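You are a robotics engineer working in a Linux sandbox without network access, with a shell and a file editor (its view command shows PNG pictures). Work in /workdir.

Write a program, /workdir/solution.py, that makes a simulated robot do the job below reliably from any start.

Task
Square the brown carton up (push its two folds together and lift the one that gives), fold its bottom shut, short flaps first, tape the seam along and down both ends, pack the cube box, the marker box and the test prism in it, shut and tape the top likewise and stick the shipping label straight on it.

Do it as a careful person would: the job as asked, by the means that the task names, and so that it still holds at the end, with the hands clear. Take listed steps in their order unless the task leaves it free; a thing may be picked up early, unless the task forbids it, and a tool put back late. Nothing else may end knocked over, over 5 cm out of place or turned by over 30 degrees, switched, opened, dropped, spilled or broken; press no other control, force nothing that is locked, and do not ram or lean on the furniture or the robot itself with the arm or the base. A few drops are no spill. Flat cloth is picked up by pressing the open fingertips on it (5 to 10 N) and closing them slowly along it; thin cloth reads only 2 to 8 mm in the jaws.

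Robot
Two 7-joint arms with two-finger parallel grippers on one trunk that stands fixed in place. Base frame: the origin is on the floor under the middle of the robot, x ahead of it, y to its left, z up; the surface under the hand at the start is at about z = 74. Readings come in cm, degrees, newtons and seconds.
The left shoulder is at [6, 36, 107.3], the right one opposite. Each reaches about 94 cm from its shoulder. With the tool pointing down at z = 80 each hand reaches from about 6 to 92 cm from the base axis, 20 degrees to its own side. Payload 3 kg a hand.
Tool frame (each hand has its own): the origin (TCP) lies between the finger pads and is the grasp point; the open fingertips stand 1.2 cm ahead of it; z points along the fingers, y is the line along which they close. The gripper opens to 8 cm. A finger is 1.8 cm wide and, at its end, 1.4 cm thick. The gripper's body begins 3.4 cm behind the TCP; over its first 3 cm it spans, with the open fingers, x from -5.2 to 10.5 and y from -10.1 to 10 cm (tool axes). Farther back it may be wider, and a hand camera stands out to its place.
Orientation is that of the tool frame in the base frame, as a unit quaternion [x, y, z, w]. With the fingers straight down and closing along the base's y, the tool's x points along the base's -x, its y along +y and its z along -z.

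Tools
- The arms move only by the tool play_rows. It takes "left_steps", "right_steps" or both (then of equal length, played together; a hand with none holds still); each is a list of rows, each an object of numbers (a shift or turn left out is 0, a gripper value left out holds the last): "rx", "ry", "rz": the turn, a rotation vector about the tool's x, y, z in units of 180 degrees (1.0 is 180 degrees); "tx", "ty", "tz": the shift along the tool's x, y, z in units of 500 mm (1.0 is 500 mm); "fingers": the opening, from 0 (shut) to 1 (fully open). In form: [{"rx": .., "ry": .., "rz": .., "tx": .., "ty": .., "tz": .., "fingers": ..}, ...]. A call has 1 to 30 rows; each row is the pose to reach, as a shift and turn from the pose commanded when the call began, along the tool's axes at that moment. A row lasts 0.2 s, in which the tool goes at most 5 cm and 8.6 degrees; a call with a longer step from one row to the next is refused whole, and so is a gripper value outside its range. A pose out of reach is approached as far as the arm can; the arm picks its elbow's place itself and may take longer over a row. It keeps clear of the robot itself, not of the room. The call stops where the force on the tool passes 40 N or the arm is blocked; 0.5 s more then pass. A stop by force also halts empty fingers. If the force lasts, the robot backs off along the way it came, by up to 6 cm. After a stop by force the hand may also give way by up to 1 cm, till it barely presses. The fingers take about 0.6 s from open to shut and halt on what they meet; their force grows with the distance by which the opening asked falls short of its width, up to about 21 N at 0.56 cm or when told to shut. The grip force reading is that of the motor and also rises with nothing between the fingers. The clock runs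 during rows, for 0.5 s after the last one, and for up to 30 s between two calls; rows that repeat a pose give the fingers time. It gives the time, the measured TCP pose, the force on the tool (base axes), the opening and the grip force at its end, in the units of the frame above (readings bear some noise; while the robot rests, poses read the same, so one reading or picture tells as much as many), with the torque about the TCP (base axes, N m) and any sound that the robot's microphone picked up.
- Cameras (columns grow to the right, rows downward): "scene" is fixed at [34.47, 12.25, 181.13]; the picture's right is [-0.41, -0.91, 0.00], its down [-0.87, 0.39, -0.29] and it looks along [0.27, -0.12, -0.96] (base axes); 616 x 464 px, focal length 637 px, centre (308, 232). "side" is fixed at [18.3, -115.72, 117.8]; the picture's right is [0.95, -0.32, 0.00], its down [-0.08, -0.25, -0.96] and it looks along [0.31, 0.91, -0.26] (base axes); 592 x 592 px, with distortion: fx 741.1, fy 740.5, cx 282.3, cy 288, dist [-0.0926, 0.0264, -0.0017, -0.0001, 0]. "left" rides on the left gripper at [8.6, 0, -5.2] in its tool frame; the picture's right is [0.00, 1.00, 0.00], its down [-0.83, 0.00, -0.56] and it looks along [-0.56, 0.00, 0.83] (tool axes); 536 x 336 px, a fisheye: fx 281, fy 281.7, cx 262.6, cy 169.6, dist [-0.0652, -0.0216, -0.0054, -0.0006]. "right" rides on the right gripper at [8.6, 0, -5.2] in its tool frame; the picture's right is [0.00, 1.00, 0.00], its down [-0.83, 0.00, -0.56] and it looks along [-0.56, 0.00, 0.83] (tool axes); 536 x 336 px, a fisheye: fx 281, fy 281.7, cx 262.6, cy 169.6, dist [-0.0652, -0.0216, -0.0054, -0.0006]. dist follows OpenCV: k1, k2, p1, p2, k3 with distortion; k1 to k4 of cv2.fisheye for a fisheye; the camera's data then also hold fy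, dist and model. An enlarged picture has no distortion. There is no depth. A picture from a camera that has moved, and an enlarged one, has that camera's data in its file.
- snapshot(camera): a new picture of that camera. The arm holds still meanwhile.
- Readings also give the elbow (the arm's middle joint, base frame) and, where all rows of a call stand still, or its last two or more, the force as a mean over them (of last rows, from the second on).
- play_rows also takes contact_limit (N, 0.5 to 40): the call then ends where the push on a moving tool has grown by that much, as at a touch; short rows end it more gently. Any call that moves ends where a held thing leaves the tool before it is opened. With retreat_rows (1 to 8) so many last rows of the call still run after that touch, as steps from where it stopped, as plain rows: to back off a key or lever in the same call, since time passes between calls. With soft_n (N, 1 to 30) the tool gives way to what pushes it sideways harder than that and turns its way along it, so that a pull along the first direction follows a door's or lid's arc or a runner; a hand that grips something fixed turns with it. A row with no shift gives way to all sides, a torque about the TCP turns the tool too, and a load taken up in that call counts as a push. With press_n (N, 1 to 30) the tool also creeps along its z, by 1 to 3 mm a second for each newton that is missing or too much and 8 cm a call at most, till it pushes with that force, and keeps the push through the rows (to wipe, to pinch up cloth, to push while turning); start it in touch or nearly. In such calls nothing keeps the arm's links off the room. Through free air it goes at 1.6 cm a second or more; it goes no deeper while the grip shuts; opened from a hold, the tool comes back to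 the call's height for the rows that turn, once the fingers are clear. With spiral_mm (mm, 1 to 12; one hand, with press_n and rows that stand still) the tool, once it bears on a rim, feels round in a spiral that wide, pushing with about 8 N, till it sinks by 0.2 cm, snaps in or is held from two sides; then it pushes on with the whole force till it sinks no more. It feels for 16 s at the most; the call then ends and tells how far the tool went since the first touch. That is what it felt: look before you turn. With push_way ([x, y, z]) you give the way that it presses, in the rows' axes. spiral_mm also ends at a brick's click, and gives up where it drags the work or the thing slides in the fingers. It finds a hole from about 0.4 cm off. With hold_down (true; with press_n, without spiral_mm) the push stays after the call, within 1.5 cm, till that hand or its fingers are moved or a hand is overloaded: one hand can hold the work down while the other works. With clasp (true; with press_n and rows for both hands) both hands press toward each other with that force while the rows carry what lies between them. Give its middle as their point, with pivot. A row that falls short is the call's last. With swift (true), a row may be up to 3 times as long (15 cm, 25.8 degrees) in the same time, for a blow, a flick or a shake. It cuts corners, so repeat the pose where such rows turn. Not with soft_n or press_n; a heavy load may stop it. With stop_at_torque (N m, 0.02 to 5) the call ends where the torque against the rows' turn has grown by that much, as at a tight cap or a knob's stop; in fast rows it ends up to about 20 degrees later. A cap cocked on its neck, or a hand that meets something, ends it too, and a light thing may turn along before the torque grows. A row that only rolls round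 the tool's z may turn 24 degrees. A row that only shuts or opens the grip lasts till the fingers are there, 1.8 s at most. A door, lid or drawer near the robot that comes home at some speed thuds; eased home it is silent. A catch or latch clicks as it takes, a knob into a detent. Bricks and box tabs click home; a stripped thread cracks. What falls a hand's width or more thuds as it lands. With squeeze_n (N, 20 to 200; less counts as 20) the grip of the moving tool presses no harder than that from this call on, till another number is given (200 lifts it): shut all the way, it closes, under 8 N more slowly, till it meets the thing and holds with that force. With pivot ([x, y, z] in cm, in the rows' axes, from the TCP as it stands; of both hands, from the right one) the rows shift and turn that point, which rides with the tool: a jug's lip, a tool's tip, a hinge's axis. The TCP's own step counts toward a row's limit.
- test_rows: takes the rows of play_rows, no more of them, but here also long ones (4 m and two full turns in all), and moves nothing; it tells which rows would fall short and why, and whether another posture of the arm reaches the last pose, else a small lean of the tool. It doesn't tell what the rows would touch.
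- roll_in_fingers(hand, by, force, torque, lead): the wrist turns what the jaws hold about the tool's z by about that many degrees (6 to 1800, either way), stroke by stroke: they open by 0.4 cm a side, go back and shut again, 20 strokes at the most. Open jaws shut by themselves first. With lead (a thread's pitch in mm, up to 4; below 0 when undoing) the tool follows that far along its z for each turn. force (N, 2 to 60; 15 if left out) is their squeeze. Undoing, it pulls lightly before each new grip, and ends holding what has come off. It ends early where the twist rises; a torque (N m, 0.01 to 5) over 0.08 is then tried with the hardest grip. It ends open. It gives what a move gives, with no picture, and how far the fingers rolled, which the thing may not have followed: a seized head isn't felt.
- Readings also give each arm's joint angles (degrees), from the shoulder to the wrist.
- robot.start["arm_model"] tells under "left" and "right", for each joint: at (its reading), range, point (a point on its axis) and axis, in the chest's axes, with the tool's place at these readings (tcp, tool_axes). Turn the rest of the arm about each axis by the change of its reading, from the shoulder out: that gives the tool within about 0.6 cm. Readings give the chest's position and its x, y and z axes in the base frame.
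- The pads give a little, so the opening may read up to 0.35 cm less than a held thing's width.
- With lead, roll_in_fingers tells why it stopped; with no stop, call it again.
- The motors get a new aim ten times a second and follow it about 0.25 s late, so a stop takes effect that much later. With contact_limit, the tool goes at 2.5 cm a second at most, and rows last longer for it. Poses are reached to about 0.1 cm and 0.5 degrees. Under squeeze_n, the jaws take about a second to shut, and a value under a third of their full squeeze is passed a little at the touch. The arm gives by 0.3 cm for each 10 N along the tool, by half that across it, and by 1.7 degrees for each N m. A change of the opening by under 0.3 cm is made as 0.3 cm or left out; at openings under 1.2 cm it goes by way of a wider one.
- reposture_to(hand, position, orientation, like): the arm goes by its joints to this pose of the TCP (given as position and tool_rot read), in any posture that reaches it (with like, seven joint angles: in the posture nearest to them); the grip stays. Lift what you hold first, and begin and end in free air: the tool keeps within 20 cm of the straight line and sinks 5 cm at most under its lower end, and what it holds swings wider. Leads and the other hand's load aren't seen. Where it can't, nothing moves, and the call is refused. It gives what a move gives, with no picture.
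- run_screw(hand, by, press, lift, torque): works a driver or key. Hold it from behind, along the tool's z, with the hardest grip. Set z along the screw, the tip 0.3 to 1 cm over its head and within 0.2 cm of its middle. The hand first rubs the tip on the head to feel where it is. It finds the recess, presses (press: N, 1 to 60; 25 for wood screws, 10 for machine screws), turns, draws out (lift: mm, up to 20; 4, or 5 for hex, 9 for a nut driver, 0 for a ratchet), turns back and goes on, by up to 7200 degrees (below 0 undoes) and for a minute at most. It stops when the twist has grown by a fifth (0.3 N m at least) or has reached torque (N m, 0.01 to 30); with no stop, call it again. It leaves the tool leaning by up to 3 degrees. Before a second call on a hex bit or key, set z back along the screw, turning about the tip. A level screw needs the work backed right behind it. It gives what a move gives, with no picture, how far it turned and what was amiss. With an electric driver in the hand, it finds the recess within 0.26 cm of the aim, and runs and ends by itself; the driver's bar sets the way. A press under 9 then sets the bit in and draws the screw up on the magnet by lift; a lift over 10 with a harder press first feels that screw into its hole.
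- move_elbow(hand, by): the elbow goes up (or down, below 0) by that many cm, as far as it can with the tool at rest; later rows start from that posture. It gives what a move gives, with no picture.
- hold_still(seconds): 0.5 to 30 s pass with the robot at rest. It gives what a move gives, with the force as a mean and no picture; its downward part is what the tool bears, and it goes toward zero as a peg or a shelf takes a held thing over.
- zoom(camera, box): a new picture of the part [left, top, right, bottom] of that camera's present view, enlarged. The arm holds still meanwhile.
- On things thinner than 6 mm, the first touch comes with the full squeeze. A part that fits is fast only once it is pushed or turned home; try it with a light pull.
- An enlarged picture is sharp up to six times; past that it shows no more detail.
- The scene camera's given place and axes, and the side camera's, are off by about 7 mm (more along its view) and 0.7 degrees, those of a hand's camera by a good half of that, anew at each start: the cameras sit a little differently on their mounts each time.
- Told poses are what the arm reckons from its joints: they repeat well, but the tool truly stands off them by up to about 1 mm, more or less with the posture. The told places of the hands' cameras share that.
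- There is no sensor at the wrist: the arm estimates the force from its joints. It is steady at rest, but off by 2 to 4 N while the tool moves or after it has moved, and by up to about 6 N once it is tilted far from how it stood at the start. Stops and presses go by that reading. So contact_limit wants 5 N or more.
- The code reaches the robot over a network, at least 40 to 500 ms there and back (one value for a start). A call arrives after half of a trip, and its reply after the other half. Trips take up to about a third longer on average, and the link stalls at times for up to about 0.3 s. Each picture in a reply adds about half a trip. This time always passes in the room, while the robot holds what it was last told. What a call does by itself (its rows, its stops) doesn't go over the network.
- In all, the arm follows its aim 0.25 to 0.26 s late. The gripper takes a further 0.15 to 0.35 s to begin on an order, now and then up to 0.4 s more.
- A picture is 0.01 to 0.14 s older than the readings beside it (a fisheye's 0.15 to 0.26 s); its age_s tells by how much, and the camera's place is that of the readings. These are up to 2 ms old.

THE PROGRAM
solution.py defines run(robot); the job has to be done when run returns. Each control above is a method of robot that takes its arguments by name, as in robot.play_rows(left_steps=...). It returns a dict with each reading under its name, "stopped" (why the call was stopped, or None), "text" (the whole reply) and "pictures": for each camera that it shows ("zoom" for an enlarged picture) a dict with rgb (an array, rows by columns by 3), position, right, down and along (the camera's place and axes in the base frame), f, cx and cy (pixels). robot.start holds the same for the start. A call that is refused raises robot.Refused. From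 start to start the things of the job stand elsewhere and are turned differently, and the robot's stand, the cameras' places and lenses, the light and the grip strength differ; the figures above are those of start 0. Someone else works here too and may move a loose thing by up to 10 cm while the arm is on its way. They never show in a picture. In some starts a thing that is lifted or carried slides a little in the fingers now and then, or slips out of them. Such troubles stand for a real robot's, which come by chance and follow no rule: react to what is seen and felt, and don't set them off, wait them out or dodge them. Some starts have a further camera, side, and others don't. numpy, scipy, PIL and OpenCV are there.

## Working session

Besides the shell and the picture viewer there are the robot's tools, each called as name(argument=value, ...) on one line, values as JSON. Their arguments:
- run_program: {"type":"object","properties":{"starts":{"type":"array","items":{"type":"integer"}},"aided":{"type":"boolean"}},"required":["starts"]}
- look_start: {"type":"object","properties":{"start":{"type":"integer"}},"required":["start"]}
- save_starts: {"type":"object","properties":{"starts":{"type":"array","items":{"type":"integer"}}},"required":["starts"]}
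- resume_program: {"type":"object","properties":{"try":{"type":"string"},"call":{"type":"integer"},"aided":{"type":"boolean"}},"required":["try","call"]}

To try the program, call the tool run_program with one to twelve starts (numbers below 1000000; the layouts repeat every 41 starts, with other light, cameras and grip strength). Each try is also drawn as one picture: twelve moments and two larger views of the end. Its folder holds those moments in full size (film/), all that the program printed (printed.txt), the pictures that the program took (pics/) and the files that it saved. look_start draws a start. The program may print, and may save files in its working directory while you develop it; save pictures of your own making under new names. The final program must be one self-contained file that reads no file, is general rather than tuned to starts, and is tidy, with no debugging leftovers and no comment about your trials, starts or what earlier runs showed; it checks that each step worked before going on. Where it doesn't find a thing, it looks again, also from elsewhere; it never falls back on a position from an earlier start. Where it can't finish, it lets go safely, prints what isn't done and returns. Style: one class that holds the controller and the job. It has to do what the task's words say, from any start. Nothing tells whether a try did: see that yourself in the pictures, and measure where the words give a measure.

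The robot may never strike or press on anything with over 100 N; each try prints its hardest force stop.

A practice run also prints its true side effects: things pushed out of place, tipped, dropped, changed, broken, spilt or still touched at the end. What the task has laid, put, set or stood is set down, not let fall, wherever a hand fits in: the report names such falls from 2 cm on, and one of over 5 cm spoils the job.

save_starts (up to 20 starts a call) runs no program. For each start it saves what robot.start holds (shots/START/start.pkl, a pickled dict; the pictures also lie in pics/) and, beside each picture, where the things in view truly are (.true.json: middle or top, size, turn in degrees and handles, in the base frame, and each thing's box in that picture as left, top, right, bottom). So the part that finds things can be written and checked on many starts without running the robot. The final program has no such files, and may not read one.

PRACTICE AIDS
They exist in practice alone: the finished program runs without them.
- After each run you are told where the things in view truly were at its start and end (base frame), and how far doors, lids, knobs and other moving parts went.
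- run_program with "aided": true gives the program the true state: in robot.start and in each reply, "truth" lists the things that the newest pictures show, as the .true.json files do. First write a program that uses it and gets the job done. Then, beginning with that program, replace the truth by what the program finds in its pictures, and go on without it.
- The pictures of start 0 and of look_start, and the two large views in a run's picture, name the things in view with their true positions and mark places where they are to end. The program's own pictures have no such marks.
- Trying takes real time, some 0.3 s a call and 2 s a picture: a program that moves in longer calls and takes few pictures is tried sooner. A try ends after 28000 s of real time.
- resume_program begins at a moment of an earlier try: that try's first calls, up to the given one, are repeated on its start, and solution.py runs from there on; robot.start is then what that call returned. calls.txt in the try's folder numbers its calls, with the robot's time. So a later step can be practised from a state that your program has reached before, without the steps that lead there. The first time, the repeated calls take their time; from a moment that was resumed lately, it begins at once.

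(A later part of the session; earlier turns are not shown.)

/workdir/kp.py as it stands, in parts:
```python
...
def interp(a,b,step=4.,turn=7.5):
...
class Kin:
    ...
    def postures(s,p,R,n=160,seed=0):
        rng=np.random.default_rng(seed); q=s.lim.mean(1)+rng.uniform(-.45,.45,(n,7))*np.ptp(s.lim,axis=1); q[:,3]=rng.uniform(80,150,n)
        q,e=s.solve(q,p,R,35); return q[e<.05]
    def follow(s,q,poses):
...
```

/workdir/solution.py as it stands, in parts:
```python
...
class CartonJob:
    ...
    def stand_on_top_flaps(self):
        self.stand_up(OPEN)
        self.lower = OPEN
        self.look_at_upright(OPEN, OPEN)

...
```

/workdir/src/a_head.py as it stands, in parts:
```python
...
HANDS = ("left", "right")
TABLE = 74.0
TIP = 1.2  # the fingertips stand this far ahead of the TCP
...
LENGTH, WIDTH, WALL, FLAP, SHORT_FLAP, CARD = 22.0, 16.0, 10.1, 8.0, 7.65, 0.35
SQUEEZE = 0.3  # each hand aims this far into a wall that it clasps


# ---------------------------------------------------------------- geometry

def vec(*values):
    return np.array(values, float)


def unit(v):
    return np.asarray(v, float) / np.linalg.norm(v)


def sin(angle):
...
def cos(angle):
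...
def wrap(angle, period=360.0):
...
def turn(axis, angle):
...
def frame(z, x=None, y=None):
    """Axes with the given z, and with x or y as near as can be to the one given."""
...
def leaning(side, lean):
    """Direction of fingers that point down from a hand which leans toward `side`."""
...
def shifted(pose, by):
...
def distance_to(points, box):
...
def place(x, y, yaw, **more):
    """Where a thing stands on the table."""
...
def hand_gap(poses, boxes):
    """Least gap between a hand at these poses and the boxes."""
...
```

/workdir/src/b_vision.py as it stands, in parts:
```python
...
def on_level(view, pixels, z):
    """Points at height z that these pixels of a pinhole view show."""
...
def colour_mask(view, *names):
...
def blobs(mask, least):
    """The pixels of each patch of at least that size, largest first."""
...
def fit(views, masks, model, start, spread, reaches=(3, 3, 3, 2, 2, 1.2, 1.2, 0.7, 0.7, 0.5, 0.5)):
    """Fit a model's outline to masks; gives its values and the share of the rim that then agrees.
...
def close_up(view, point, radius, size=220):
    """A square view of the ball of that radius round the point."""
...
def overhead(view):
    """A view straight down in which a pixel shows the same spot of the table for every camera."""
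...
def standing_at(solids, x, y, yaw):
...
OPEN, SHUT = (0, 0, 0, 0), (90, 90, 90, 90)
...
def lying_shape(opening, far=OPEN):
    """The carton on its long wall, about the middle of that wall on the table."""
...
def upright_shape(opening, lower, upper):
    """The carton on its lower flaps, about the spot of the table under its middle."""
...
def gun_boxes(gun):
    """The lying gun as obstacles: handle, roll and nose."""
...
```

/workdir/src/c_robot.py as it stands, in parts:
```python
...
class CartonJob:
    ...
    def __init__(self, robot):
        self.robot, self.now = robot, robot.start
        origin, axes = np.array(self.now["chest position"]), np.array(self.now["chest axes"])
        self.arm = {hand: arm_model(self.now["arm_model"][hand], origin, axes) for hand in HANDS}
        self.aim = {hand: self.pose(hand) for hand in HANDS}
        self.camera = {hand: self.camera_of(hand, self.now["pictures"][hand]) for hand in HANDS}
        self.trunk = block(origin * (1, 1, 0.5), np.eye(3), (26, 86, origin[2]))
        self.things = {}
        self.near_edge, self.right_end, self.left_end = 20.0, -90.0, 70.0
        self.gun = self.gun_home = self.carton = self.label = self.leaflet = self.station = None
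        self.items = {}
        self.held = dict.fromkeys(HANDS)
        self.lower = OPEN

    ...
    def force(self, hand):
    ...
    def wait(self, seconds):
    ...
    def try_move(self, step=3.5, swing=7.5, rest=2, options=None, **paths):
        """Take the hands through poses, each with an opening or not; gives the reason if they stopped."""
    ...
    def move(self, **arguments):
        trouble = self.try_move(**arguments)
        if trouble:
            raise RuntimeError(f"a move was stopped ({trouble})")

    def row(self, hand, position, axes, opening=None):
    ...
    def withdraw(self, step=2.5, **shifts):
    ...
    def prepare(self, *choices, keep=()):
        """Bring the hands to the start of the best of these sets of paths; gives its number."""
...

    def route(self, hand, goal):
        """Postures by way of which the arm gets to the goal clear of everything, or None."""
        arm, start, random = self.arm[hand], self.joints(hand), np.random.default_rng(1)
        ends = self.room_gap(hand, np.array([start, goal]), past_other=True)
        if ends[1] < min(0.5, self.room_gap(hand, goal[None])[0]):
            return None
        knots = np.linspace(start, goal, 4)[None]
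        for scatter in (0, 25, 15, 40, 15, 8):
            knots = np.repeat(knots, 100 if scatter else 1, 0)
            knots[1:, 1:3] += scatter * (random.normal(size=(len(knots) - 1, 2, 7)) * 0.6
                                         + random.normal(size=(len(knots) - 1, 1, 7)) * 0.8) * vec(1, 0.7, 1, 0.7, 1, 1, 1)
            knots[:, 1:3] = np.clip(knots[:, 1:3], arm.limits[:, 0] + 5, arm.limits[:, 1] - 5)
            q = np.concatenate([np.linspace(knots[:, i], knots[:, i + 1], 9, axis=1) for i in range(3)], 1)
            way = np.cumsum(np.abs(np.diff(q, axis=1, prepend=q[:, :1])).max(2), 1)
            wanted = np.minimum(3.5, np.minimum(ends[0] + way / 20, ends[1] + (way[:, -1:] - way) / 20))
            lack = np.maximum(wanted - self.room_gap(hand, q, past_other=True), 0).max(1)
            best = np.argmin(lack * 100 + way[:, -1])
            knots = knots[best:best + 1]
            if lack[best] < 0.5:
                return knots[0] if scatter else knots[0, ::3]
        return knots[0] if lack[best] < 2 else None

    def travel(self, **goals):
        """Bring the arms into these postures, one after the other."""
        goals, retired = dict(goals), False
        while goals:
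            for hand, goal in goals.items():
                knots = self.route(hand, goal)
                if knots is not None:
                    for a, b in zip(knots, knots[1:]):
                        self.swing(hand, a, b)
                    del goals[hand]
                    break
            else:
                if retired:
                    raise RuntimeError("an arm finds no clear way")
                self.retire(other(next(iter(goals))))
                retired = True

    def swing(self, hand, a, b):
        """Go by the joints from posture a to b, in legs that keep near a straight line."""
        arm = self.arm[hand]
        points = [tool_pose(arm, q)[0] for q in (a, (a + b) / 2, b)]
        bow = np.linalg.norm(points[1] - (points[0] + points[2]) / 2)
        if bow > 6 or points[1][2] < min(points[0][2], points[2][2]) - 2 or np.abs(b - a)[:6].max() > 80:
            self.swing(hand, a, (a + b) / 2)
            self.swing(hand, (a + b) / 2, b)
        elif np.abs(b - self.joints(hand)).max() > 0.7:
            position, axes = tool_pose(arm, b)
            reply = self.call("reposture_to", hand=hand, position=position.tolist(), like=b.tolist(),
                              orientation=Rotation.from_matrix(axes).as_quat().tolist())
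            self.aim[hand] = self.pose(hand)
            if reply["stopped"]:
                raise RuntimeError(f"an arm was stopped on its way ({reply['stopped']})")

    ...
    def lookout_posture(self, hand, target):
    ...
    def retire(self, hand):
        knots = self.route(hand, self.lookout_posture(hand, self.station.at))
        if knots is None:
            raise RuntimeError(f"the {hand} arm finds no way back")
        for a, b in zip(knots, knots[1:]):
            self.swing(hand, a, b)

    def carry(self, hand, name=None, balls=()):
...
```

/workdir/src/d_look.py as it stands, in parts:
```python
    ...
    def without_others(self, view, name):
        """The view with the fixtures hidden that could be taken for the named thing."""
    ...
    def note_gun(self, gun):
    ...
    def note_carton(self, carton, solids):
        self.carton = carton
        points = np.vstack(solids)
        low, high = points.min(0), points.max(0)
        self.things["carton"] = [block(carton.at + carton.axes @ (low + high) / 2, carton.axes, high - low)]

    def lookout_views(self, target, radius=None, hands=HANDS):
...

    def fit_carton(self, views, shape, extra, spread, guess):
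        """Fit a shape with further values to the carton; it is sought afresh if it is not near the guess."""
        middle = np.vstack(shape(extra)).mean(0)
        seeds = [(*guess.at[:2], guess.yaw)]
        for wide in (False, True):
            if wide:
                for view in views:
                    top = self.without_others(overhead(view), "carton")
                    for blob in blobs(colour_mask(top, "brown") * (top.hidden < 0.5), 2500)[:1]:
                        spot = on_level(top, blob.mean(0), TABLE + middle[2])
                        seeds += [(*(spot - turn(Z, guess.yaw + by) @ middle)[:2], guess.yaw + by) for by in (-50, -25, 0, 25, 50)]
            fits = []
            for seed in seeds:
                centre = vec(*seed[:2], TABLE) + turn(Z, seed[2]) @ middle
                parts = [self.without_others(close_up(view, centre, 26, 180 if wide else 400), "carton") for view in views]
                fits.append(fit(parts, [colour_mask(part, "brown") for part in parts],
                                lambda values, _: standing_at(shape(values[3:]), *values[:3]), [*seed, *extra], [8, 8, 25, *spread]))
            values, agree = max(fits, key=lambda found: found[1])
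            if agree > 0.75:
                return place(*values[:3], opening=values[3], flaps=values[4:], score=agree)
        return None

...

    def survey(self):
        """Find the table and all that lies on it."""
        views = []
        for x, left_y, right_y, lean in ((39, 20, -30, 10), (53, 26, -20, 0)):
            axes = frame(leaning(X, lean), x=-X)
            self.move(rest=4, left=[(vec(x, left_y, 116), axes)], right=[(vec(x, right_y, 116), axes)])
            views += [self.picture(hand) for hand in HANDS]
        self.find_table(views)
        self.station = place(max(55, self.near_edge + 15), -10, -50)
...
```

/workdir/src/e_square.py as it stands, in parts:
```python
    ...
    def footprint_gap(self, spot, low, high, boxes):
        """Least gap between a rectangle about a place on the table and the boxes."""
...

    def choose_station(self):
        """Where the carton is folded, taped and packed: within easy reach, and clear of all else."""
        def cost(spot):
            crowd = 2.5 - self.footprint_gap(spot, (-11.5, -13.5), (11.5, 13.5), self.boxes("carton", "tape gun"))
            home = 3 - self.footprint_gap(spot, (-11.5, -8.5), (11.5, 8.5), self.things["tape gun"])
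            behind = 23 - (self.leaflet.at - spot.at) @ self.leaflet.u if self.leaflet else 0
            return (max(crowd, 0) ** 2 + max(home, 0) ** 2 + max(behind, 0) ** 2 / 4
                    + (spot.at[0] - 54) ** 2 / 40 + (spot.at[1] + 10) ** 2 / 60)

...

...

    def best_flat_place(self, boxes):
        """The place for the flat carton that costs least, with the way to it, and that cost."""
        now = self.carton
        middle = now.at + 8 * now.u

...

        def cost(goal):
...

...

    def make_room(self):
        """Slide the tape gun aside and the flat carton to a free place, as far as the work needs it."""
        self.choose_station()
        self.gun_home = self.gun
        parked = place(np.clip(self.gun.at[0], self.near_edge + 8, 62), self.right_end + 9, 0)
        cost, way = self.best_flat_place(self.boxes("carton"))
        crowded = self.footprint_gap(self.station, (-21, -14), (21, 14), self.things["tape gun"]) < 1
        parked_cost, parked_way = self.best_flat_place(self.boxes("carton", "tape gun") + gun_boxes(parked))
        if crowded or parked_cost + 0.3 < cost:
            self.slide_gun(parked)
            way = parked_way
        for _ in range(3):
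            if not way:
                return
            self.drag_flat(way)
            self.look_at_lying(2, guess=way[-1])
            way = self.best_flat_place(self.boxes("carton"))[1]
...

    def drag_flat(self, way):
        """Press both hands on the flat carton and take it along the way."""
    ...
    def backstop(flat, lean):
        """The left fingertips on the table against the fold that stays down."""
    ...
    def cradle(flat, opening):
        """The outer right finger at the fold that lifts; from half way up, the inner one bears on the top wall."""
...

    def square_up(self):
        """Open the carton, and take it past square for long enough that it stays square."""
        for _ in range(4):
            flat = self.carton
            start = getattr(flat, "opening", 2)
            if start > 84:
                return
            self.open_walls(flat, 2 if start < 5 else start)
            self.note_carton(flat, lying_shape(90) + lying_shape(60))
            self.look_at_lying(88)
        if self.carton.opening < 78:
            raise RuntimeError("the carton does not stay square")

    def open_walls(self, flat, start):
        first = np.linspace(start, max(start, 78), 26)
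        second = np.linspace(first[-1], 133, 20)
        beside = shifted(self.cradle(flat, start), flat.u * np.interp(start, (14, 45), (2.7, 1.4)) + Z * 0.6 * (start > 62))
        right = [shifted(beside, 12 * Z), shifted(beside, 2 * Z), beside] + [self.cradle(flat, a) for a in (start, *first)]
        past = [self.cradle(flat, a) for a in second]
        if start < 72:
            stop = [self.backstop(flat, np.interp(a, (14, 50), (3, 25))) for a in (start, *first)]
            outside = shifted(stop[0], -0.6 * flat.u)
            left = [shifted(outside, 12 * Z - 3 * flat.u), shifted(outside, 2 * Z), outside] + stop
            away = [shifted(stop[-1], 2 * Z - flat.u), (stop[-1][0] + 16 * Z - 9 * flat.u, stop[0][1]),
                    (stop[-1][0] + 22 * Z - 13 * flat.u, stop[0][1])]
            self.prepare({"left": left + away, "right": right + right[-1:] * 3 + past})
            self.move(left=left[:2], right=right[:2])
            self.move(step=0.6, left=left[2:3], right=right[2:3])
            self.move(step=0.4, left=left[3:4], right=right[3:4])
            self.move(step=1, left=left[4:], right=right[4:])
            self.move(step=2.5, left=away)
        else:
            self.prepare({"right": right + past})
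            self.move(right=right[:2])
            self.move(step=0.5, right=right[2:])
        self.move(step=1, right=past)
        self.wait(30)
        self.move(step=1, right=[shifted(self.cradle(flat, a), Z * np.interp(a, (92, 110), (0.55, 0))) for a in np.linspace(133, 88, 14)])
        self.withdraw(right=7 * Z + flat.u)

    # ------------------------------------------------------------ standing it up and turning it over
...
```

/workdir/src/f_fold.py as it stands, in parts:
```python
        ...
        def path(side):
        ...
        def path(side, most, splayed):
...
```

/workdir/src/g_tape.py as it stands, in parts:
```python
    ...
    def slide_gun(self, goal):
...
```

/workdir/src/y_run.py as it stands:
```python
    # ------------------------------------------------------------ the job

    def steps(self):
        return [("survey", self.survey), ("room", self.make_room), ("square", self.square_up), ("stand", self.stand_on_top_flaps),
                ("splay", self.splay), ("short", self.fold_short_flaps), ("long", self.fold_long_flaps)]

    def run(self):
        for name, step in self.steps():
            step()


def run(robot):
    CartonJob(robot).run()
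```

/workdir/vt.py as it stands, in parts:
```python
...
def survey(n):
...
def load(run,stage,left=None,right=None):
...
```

```bash
cd /workdir && python - <<'E'
p='src/e_square.py'; s=open(p).read()
a=s.index('    def choose_station(self):'); b=s.index('    def best_flat_place')
s=s[:a]+'''    def choose_stations(self):
        """Where the carton is folded, taped and packed, and where it is rolled over: within easy reach and clear of all else."""
        boxes = self.boxes("carton")

        def cost(spot):
            crowd = 2.5 - self.footprint_gap(spot, (-11.5, -13.5), (11.5, 13.5), boxes)
            behind = 23 - (self.leaflet.at - spot.at) @ self.leaflet.u if self.leaflet else 0
            return max(crowd, 0) ** 2 + max(behind, 0) ** 2 / 4 + (spot.at[0] - 54) ** 2 / 40 + (spot.at[1] + 10) ** 2 / 60

        def working_cost(spot):
            return cost(spot) + max(3 - self.footprint_gap(spot, (-11.5, -8.5), (11.5, 8.5), gun_boxes(self.gun_home)), 0) ** 2

        def rolling_cost(spot):
            paths = self.clasp_paths(spot, spot, lying_shape(90, SHUT), **SECOND_ROLL)
            return cost(spot) + max(2 - hand_gap(paths["left"], boxes), 0) ** 2

        spots = [(x, y) for x in self.near_edge + np.arange(15.5, 32, 1.5) for y in range(-24, -5, 2)]
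        self.station = min((place(x, y, -50) for x, y in spots), key=working_cost)
        self.rolling_place = min((place(x, y, -90) for x, y in spots), key=rolling_cost)

    def squaring_cost(self, flat, boxes):
        """How much the things about it are in the way of squaring the carton up at that place."""
        hands = [self.backstop(flat, 3), shifted(self.backstop(flat, 25), -1.5 * flat.u),
                 shifted(self.cradle(flat, 2), 2.7 * flat.u), self.cradle(flat, 25)]
        wall = flat.at + np.array([(-11.5 - h, v, h) for h in (3, 7.5) for v in np.linspace(-13, 13, 9)]) @ flat.axes.T
        gaps = (hand_gap(hands, boxes) - 1.2, self.footprint_gap(flat, (-11, -13.2), (27, 13.2), boxes) - 0.5,
                min(distance_to(wall, box).min() for box in boxes) - 1)
        overhang = self.near_edge - 3 - min((flat.at + flat.axes @ (u, -13, 0))[0] for u in (-11, 27))
        return sum(min(gap, 0) ** 2 for gap in gaps) + max(overhang, 0) ** 2 / 10 + max(abs(flat.yaw + 82) - 24, 0) / 5

'''+s[b:]
a=s.index('    def make_room(self):'); b=s.index('    def drag_flat')
s=s[:a]+'''    def make_room(self):
        """Slide the tape gun aside, and the flat carton to a free place if the work needs that."""
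        self.gun_home = self.gun
        self.slide_gun(place(np.clip(self.gun.at[0], self.near_edge + 8, 62), self.right_end + 9, 0))
        self.choose_stations()
        self.look_at_lying(2)
        for _ in range(3):
            way = self.best_flat_place(self.boxes("carton"))[1]
            if not way:
                return
            self.attempt(self.drag_flat, way)
            self.look_at_lying(2)
            if self.squaring_cost(self.carton, self.boxes("carton")) < 0.8:
                return

'''+s[b:]
a=s.index('    def square_up(self):')
s=s[:a]+'''    def square_up(self):
        """Open the carton, and take it past square for long enough that it stays square."""
        for _ in range(5):
            if self.carton.opening > 84:
                return
            self.attempt(self.open_walls)
            self.note_carton(self.carton, lying_shape(90) + lying_shape(60))
            self.look_at_lying(88, 55, 20)
        if self.carton.opening < 78:
            raise RuntimeError("the carton does not stay square")

    def open_walls(self):
        flat = self.carton
        start = 2 if flat.opening < 5 else flat.opening
        first = np.linspace(start, 88, 28)
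        beside = shifted(self.cradle(flat, start), flat.u * np.interp(start, (14, 45), (2.7, 1.4)) + Z * 0.6 * (start > 62))
        right = [shifted(beside, 12 * Z), shifted(beside, 2 * Z), beside] + [self.cradle(flat, a) for a in (start, *first)]
        past = [self.cradle(flat, a) for a in np.linspace(88, 133, 16)]
        stop = [shifted(self.backstop(flat, np.interp(a, (14, 50), (3, 25))), -flat.u * np.interp(a, (78, 88), (0, 0.5)))
                for a in (start, *first)]
        outside = shifted(stop[0], -0.6 * flat.u)
        left = [shifted(outside, 12 * Z - 3 * flat.u), shifted(outside, 2 * Z - 0.5 * flat.u), outside] + stop
        away = [shifted(stop[-1], Z - flat.u), shifted(stop[-1], 5 * Z - 3 * flat.u),
                (stop[-1][0] + 22 * Z - 13 * flat.u, self.backstop(flat, 10)[1])]
        self.prepare({"left": left + away, "right": right + right[-1:] * 3 + past})
        self.move(left=left[:2], right=right[:2])
        self.move(step=0.6, left=left[2:3], right=right[2:3])
        self.move(step=0.4, left=left[3:4], right=right[3:4])
        self.move(step=1, left=left[4:], right=right[4:])
        self.move(step=2, left=away)
        self.move(step=1, right=past)
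        self.wait(30)
        self.move(step=1, right=[shifted(self.cradle(flat, a), Z * np.interp(a, (92, 110), (0.55, 0))) for a in np.linspace(133, 88, 14)])
        self.withdraw(right=7 * Z + flat.u)

    # ------------------------------------------------------------ moving the carton between both hands

    @staticmethod
    def clasp_paths(start, goal, shape, roll, spot, tilts, lean):
        """Both hands' poses to clasp the end walls and take the carton to the goal, rolling it about its length.

        `spot` is where they press, across and up from the walls' middle; `tilts` are toward the carton's y at first.
        """
        middle = np.vstack(shape[::3]).mean(0)
        hull = np.vstack(shape) - middle
        camera, paths = 1 if lean < 58 else -1, {}
        for hand, out, tilt in zip(HANDS, (-X, X), tilts):
            tool = turn(X, -tilt) @ frame(leaning(out, lean), x=camera * (out * cos(lean) - Z * sin(lean)))

            def pose(share, lift, off):
                axes = turn(Z, start.yaw + wrap(goal.yaw - start.yaw) * share) @ turn(X, roll * share)
                at = (start.at + start.axes @ middle) * (1 - share) + goal.at * share
                at[2] = TABLE - (hull @ axes.T)[:, 2].min() + lift
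                tip = out * (LENGTH / 2 + CARD + off) + vec(0, *spot)
                return at + axes @ (tip + tool @ (0.9 * camera, 0, -TIP)), axes @ tool, 4

            paths[hand] = [shifted(pose(0, 0, 5), 9 * Z), pose(0, 0, 2.5), pose(0, 0, 0.7), pose(0, 0, -SQUEEZE), pose(0, 1, -SQUEEZE),
                           *(pose(share, 1, -SQUEEZE) for share in np.linspace(0, 1, 13)[1:]),
                           pose(1, 0, -SQUEEZE), pose(1, 0, 1.5), shifted(pose(1, 0, 5), 9 * Z)]
        return paths

    def clasp(self, goal, shape_then, **how):
        start = self.carton
        paths = self.clasp_paths(start, goal, start.shape, **how)

        def part(first, last):
            return {hand: path[first:last] for hand, path in paths.items()}

        self.prepare(paths)
        self.move(step=2, **part(0, 3))
        before = self.force("left") - self.force("right")
        self.move(step=0.3, rest=3, **part(3, 4))
        if (self.force("left") - self.force("right") - before) @ start.u > -6:
            raise Stopped("the hands did not meet the carton")
        self.move(step=1.2, swing=4, **part(4, -3))
        self.move(step=0.3, **part(-3, -2))
        self.move(step=0.6, rest=0, **part(-2, -1))
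        self.note_carton(place(*goal.at[:2], goal.yaw), shape_then)
        self.move(step=2.5, rest=0, **part(-1, None))

    def bring_to(self, goal, look):
        """Shift and turn the carton to the goal; `look` finds it again."""
        for _ in range(4):
            if np.linalg.norm(self.carton.at - goal.at) < 2 and abs(wrap(self.carton.yaw - goal.yaw)) < 6:
                return
            self.attempt(self.clasp, goal, self.carton.shape, **SHIFT)
            look()
        raise RuntimeError("the carton could not be moved")

    def roll(self, how, look, shape_then, look_then):
        """Roll the carton by a quarter turn; the looks find it as it is now, and as it will be."""
        for _ in range(3):
            self.bring_to(self.rolling_place, look)
            self.attempt(self.clasp, self.rolling_place, shape_then, **how)
            try:
                return look_then()
            except RuntimeError:
                look()
        raise RuntimeError("the carton could not be rolled over")

    def stand_up(self):
        def standing():
            self.look_at_upright(OPEN, OPEN)

        self.roll(STAND_UP, lambda: self.look_at_lying(90), upright_shape(90, OPEN, OPEN), standing)
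        self.bring_to(self.station, standing)

    def turn_over(self):
        def lying():
            self.look_at_lying(90, far=SHUT)

        def standing():
            self.look_at_upright(SHUT, OPEN)

        self.roll(FIRST_ROLL, lambda: self.look_at_upright(OPEN, SHUT), lying_shape(90, SHUT), lying)
        self.roll(SECOND_ROLL, lying, upright_shape(90, SHUT, OPEN), standing)
        self.lower = SHUT
        self.bring_to(self.station, standing)
'''
open(p,'w').write(s)

p='src/a_head.py'; s=open(p).read()
s=s.replace("that it clasps\n",'''that it clasps

# Ways to move the carton between both hands.
SHIFT = dict(roll=0, spot=(0, 2), tilts=(20, -20), lean=44)
STAND_UP = dict(roll=90, spot=(0, 3), tilts=(40, 40), lean=66)
FIRST_ROLL = dict(roll=-90, spot=(-3, 0), tilts=(-50, -50), lean=66)
SECOND_ROLL = dict(roll=-90, spot=(-2, 4), tilts=(-60, -60), lean=66)


class Stopped(RuntimeError):
    """A move did not go as it should; the step may be tried again."""
''')
open(p,'w').write(s)

p='src/c_robot.py'; s=open(p).read()
s=s.replace('''raise RuntimeError(f"a move was stopped ({trouble})")
''','''raise Stopped(f"a move was stopped ({trouble})")

    def attempt(self, action, *arguments, **named):
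        """Do an action; if it is stopped, take the hands clear. Tells whether it ran to its end."""
        try:
            action(*arguments, **named)
        except Stopped:
            self.back_off()
            return False
        return True

    def back_off(self):
        """Draw the empty hands back along their fingers, and up."""
        paths = {}
        for hand in HANDS:
            position, axes = self.aim[hand]
            if self.held[hand] is None and position[2] < TABLE + 30:
                back = position - 3 * axes[:, 2]
                paths[hand] = [(back, axes), (back + Z * max(TABLE + 30 - back[2], 0), axes)]
        if paths:
            self.try_move(step=1.5, **paths)
''')
s=s.replace("self.leaflet = self.station = None","self.leaflet = self.station = self.rolling_place = None")
a=s.index('    def route(self, hand, goal):'); 
s=s.replace("def route(self, hand, goal):","def route(self, hand, goal, seed=0):").replace("np.random.default_rng(1)\n        ends","np.random.default_rng(seed)\n        ends")
s=s.replace("for scatter in (0, 25, 15, 40, 15, 8):","for scatter in (0, 25, 15, 40, 15, 8)[seed > 0:]:")
s=s.replace("            best = np.argmin(lack * 100 + way[:, -1])\n","            lack[0] += seed > 0 and scatter == 25\n            best = np.argmin(lack * 100 + way[:, -1])\n")
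s=s.replace('''                knots = self.route(hand, goal)
                if knots is not None:
                    for a, b in zip(knots, knots[1:]):
                        self.swing(hand, a, b)
                    del goals[hand]
''','''                if self.go_round(hand, goal):
                    del goals[hand]
''')
s=s.replace('''    def swing(self, hand, a, b):''','''    def go_round(self, hand, goal):
        """Take the arm to the posture by a clear route, if it has one that the robot accepts."""
        for seed in range(5):
            knots = self.route(hand, goal, seed)
            if knots is None:
                return False
            try:
                for a, b in zip(knots, knots[1:]):
                    self.swing(hand, a, b)
            except self.robot.Refused:
                continue
            return True
        return False

    def swing(self, hand, a, b):''')
s=s.replace('''        knots = self.route(hand, self.lookout_posture(hand, self.station.at))
        if knots is None:
            raise RuntimeError(f"the {hand} arm finds no way back")
        for a, b in zip(knots, knots[1:]):
            self.swing(hand, a, b)
''','''        if not self.go_round(hand, self.lookout_posture(hand, self.station.at)):
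            raise RuntimeError(f"the {hand} arm finds no way back")
''')
s=s.replace('raise RuntimeError(f"an arm was stopped on its way','raise Stopped(f"an arm was stopped on its way')
open(p,'w').write(s)

p='src/d_look.py'; s=open(p).read()
s=s.replace("        self.carton = carton\n        points","        self.carton, carton.shape = carton, solids\n        points")
a=s.index('    def fit_carton(self'); b=s.index('    def survey(self):')
s=s[:a]+'''    def fit_carton(self, views, shape, extras, spread, wide):
        """Fit a shape with further values, from each of these first guesses at them; near its last place, or anywhere."""
        guess, middle = self.carton, np.vstack(shape(extras[0])).mean(0)
        seeds = [(*guess.at[:2], guess.yaw)]
        for view in views if wide else ():
            top = self.without_others(overhead(view), "carton")
            for blob in blobs(colour_mask(top, "brown") * (top.hidden < 0.5), 2500)[:1]:
                spot = on_level(top, blob.mean(0), TABLE + middle[2])
                seeds += [(*(spot - turn(Z, guess.yaw + by) @ middle)[:2], guess.yaw + by) for by in (-40, -20, 0, 20, 40)]

        def fitted(start, size):
            centre = vec(*start[:2], TABLE) + turn(Z, start[2]) @ middle
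            parts = [self.without_others(close_up(view, centre, 27, size), "carton") for view in views]
            return fit(parts, [colour_mask(part, "brown") for part in parts],
                       lambda values, _: standing_at(shape(values[3:]), *values[:3]), start, [8, 8, 25, *spread])

        start = [*seeds[0], *extras[0]]
        if wide:
            start = max((fitted([*seed, *extra], 150) for seed in seeds for extra in extras), key=lambda found: found[1])[0]
        values, agree = fitted(start, 400)
        return place(*values[:3], opening=values[3], flaps=values[4:], score=agree) if agree > 0.75 else None

    def look_at_carton(self, shape, extras, spread):
        """Find the carton from both lookouts and note it."""
        middle = self.carton.at + self.carton.axes @ np.vstack(shape(extras[0])).mean(0)
        for radius in (21, None):
            carton = self.fit_carton(self.lookout_views(middle, radius), shape, extras, spread, wide=radius is None)
            if carton:
                self.note_carton(carton, shape([carton.opening, *carton.flaps]))
                return carton
        raise RuntimeError("the carton is not as it should be")

    def look_at_lying(self, *openings, far=OPEN):
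        return self.look_at_carton(lambda values: lying_shape(values[0], far), [[angle] for angle in openings], [30])

    def look_at_upright(self, lower, *uppers):
        return self.look_at_carton(lambda values: upright_shape(values[0], lower, values[1:]),
                                   [[90, *upper] for upper in uppers], [8] + [10] * 4)

'''+s[b:]
open(p,'w').write(s)
p='src/y_run.py'; s=open(p).read()
s=s.replace("self.stand_on_top_flaps","self.stand_up")
open(p,'w').write(s)
E
./mk plans && python - <<'E'
from vt import *
j=load('039_start1','survey'); j.gun_home=j.gun; j.note_gun(place(62,-63,0)); t=time.time(); j.choose_stations(); print(j.station.at,j.rolling_place.at,time.time()-t)
E
```

```text
[ 67.83 -10.    74.  ] [ 67.83 -12.    74.  ] 0.34098386764526367
```

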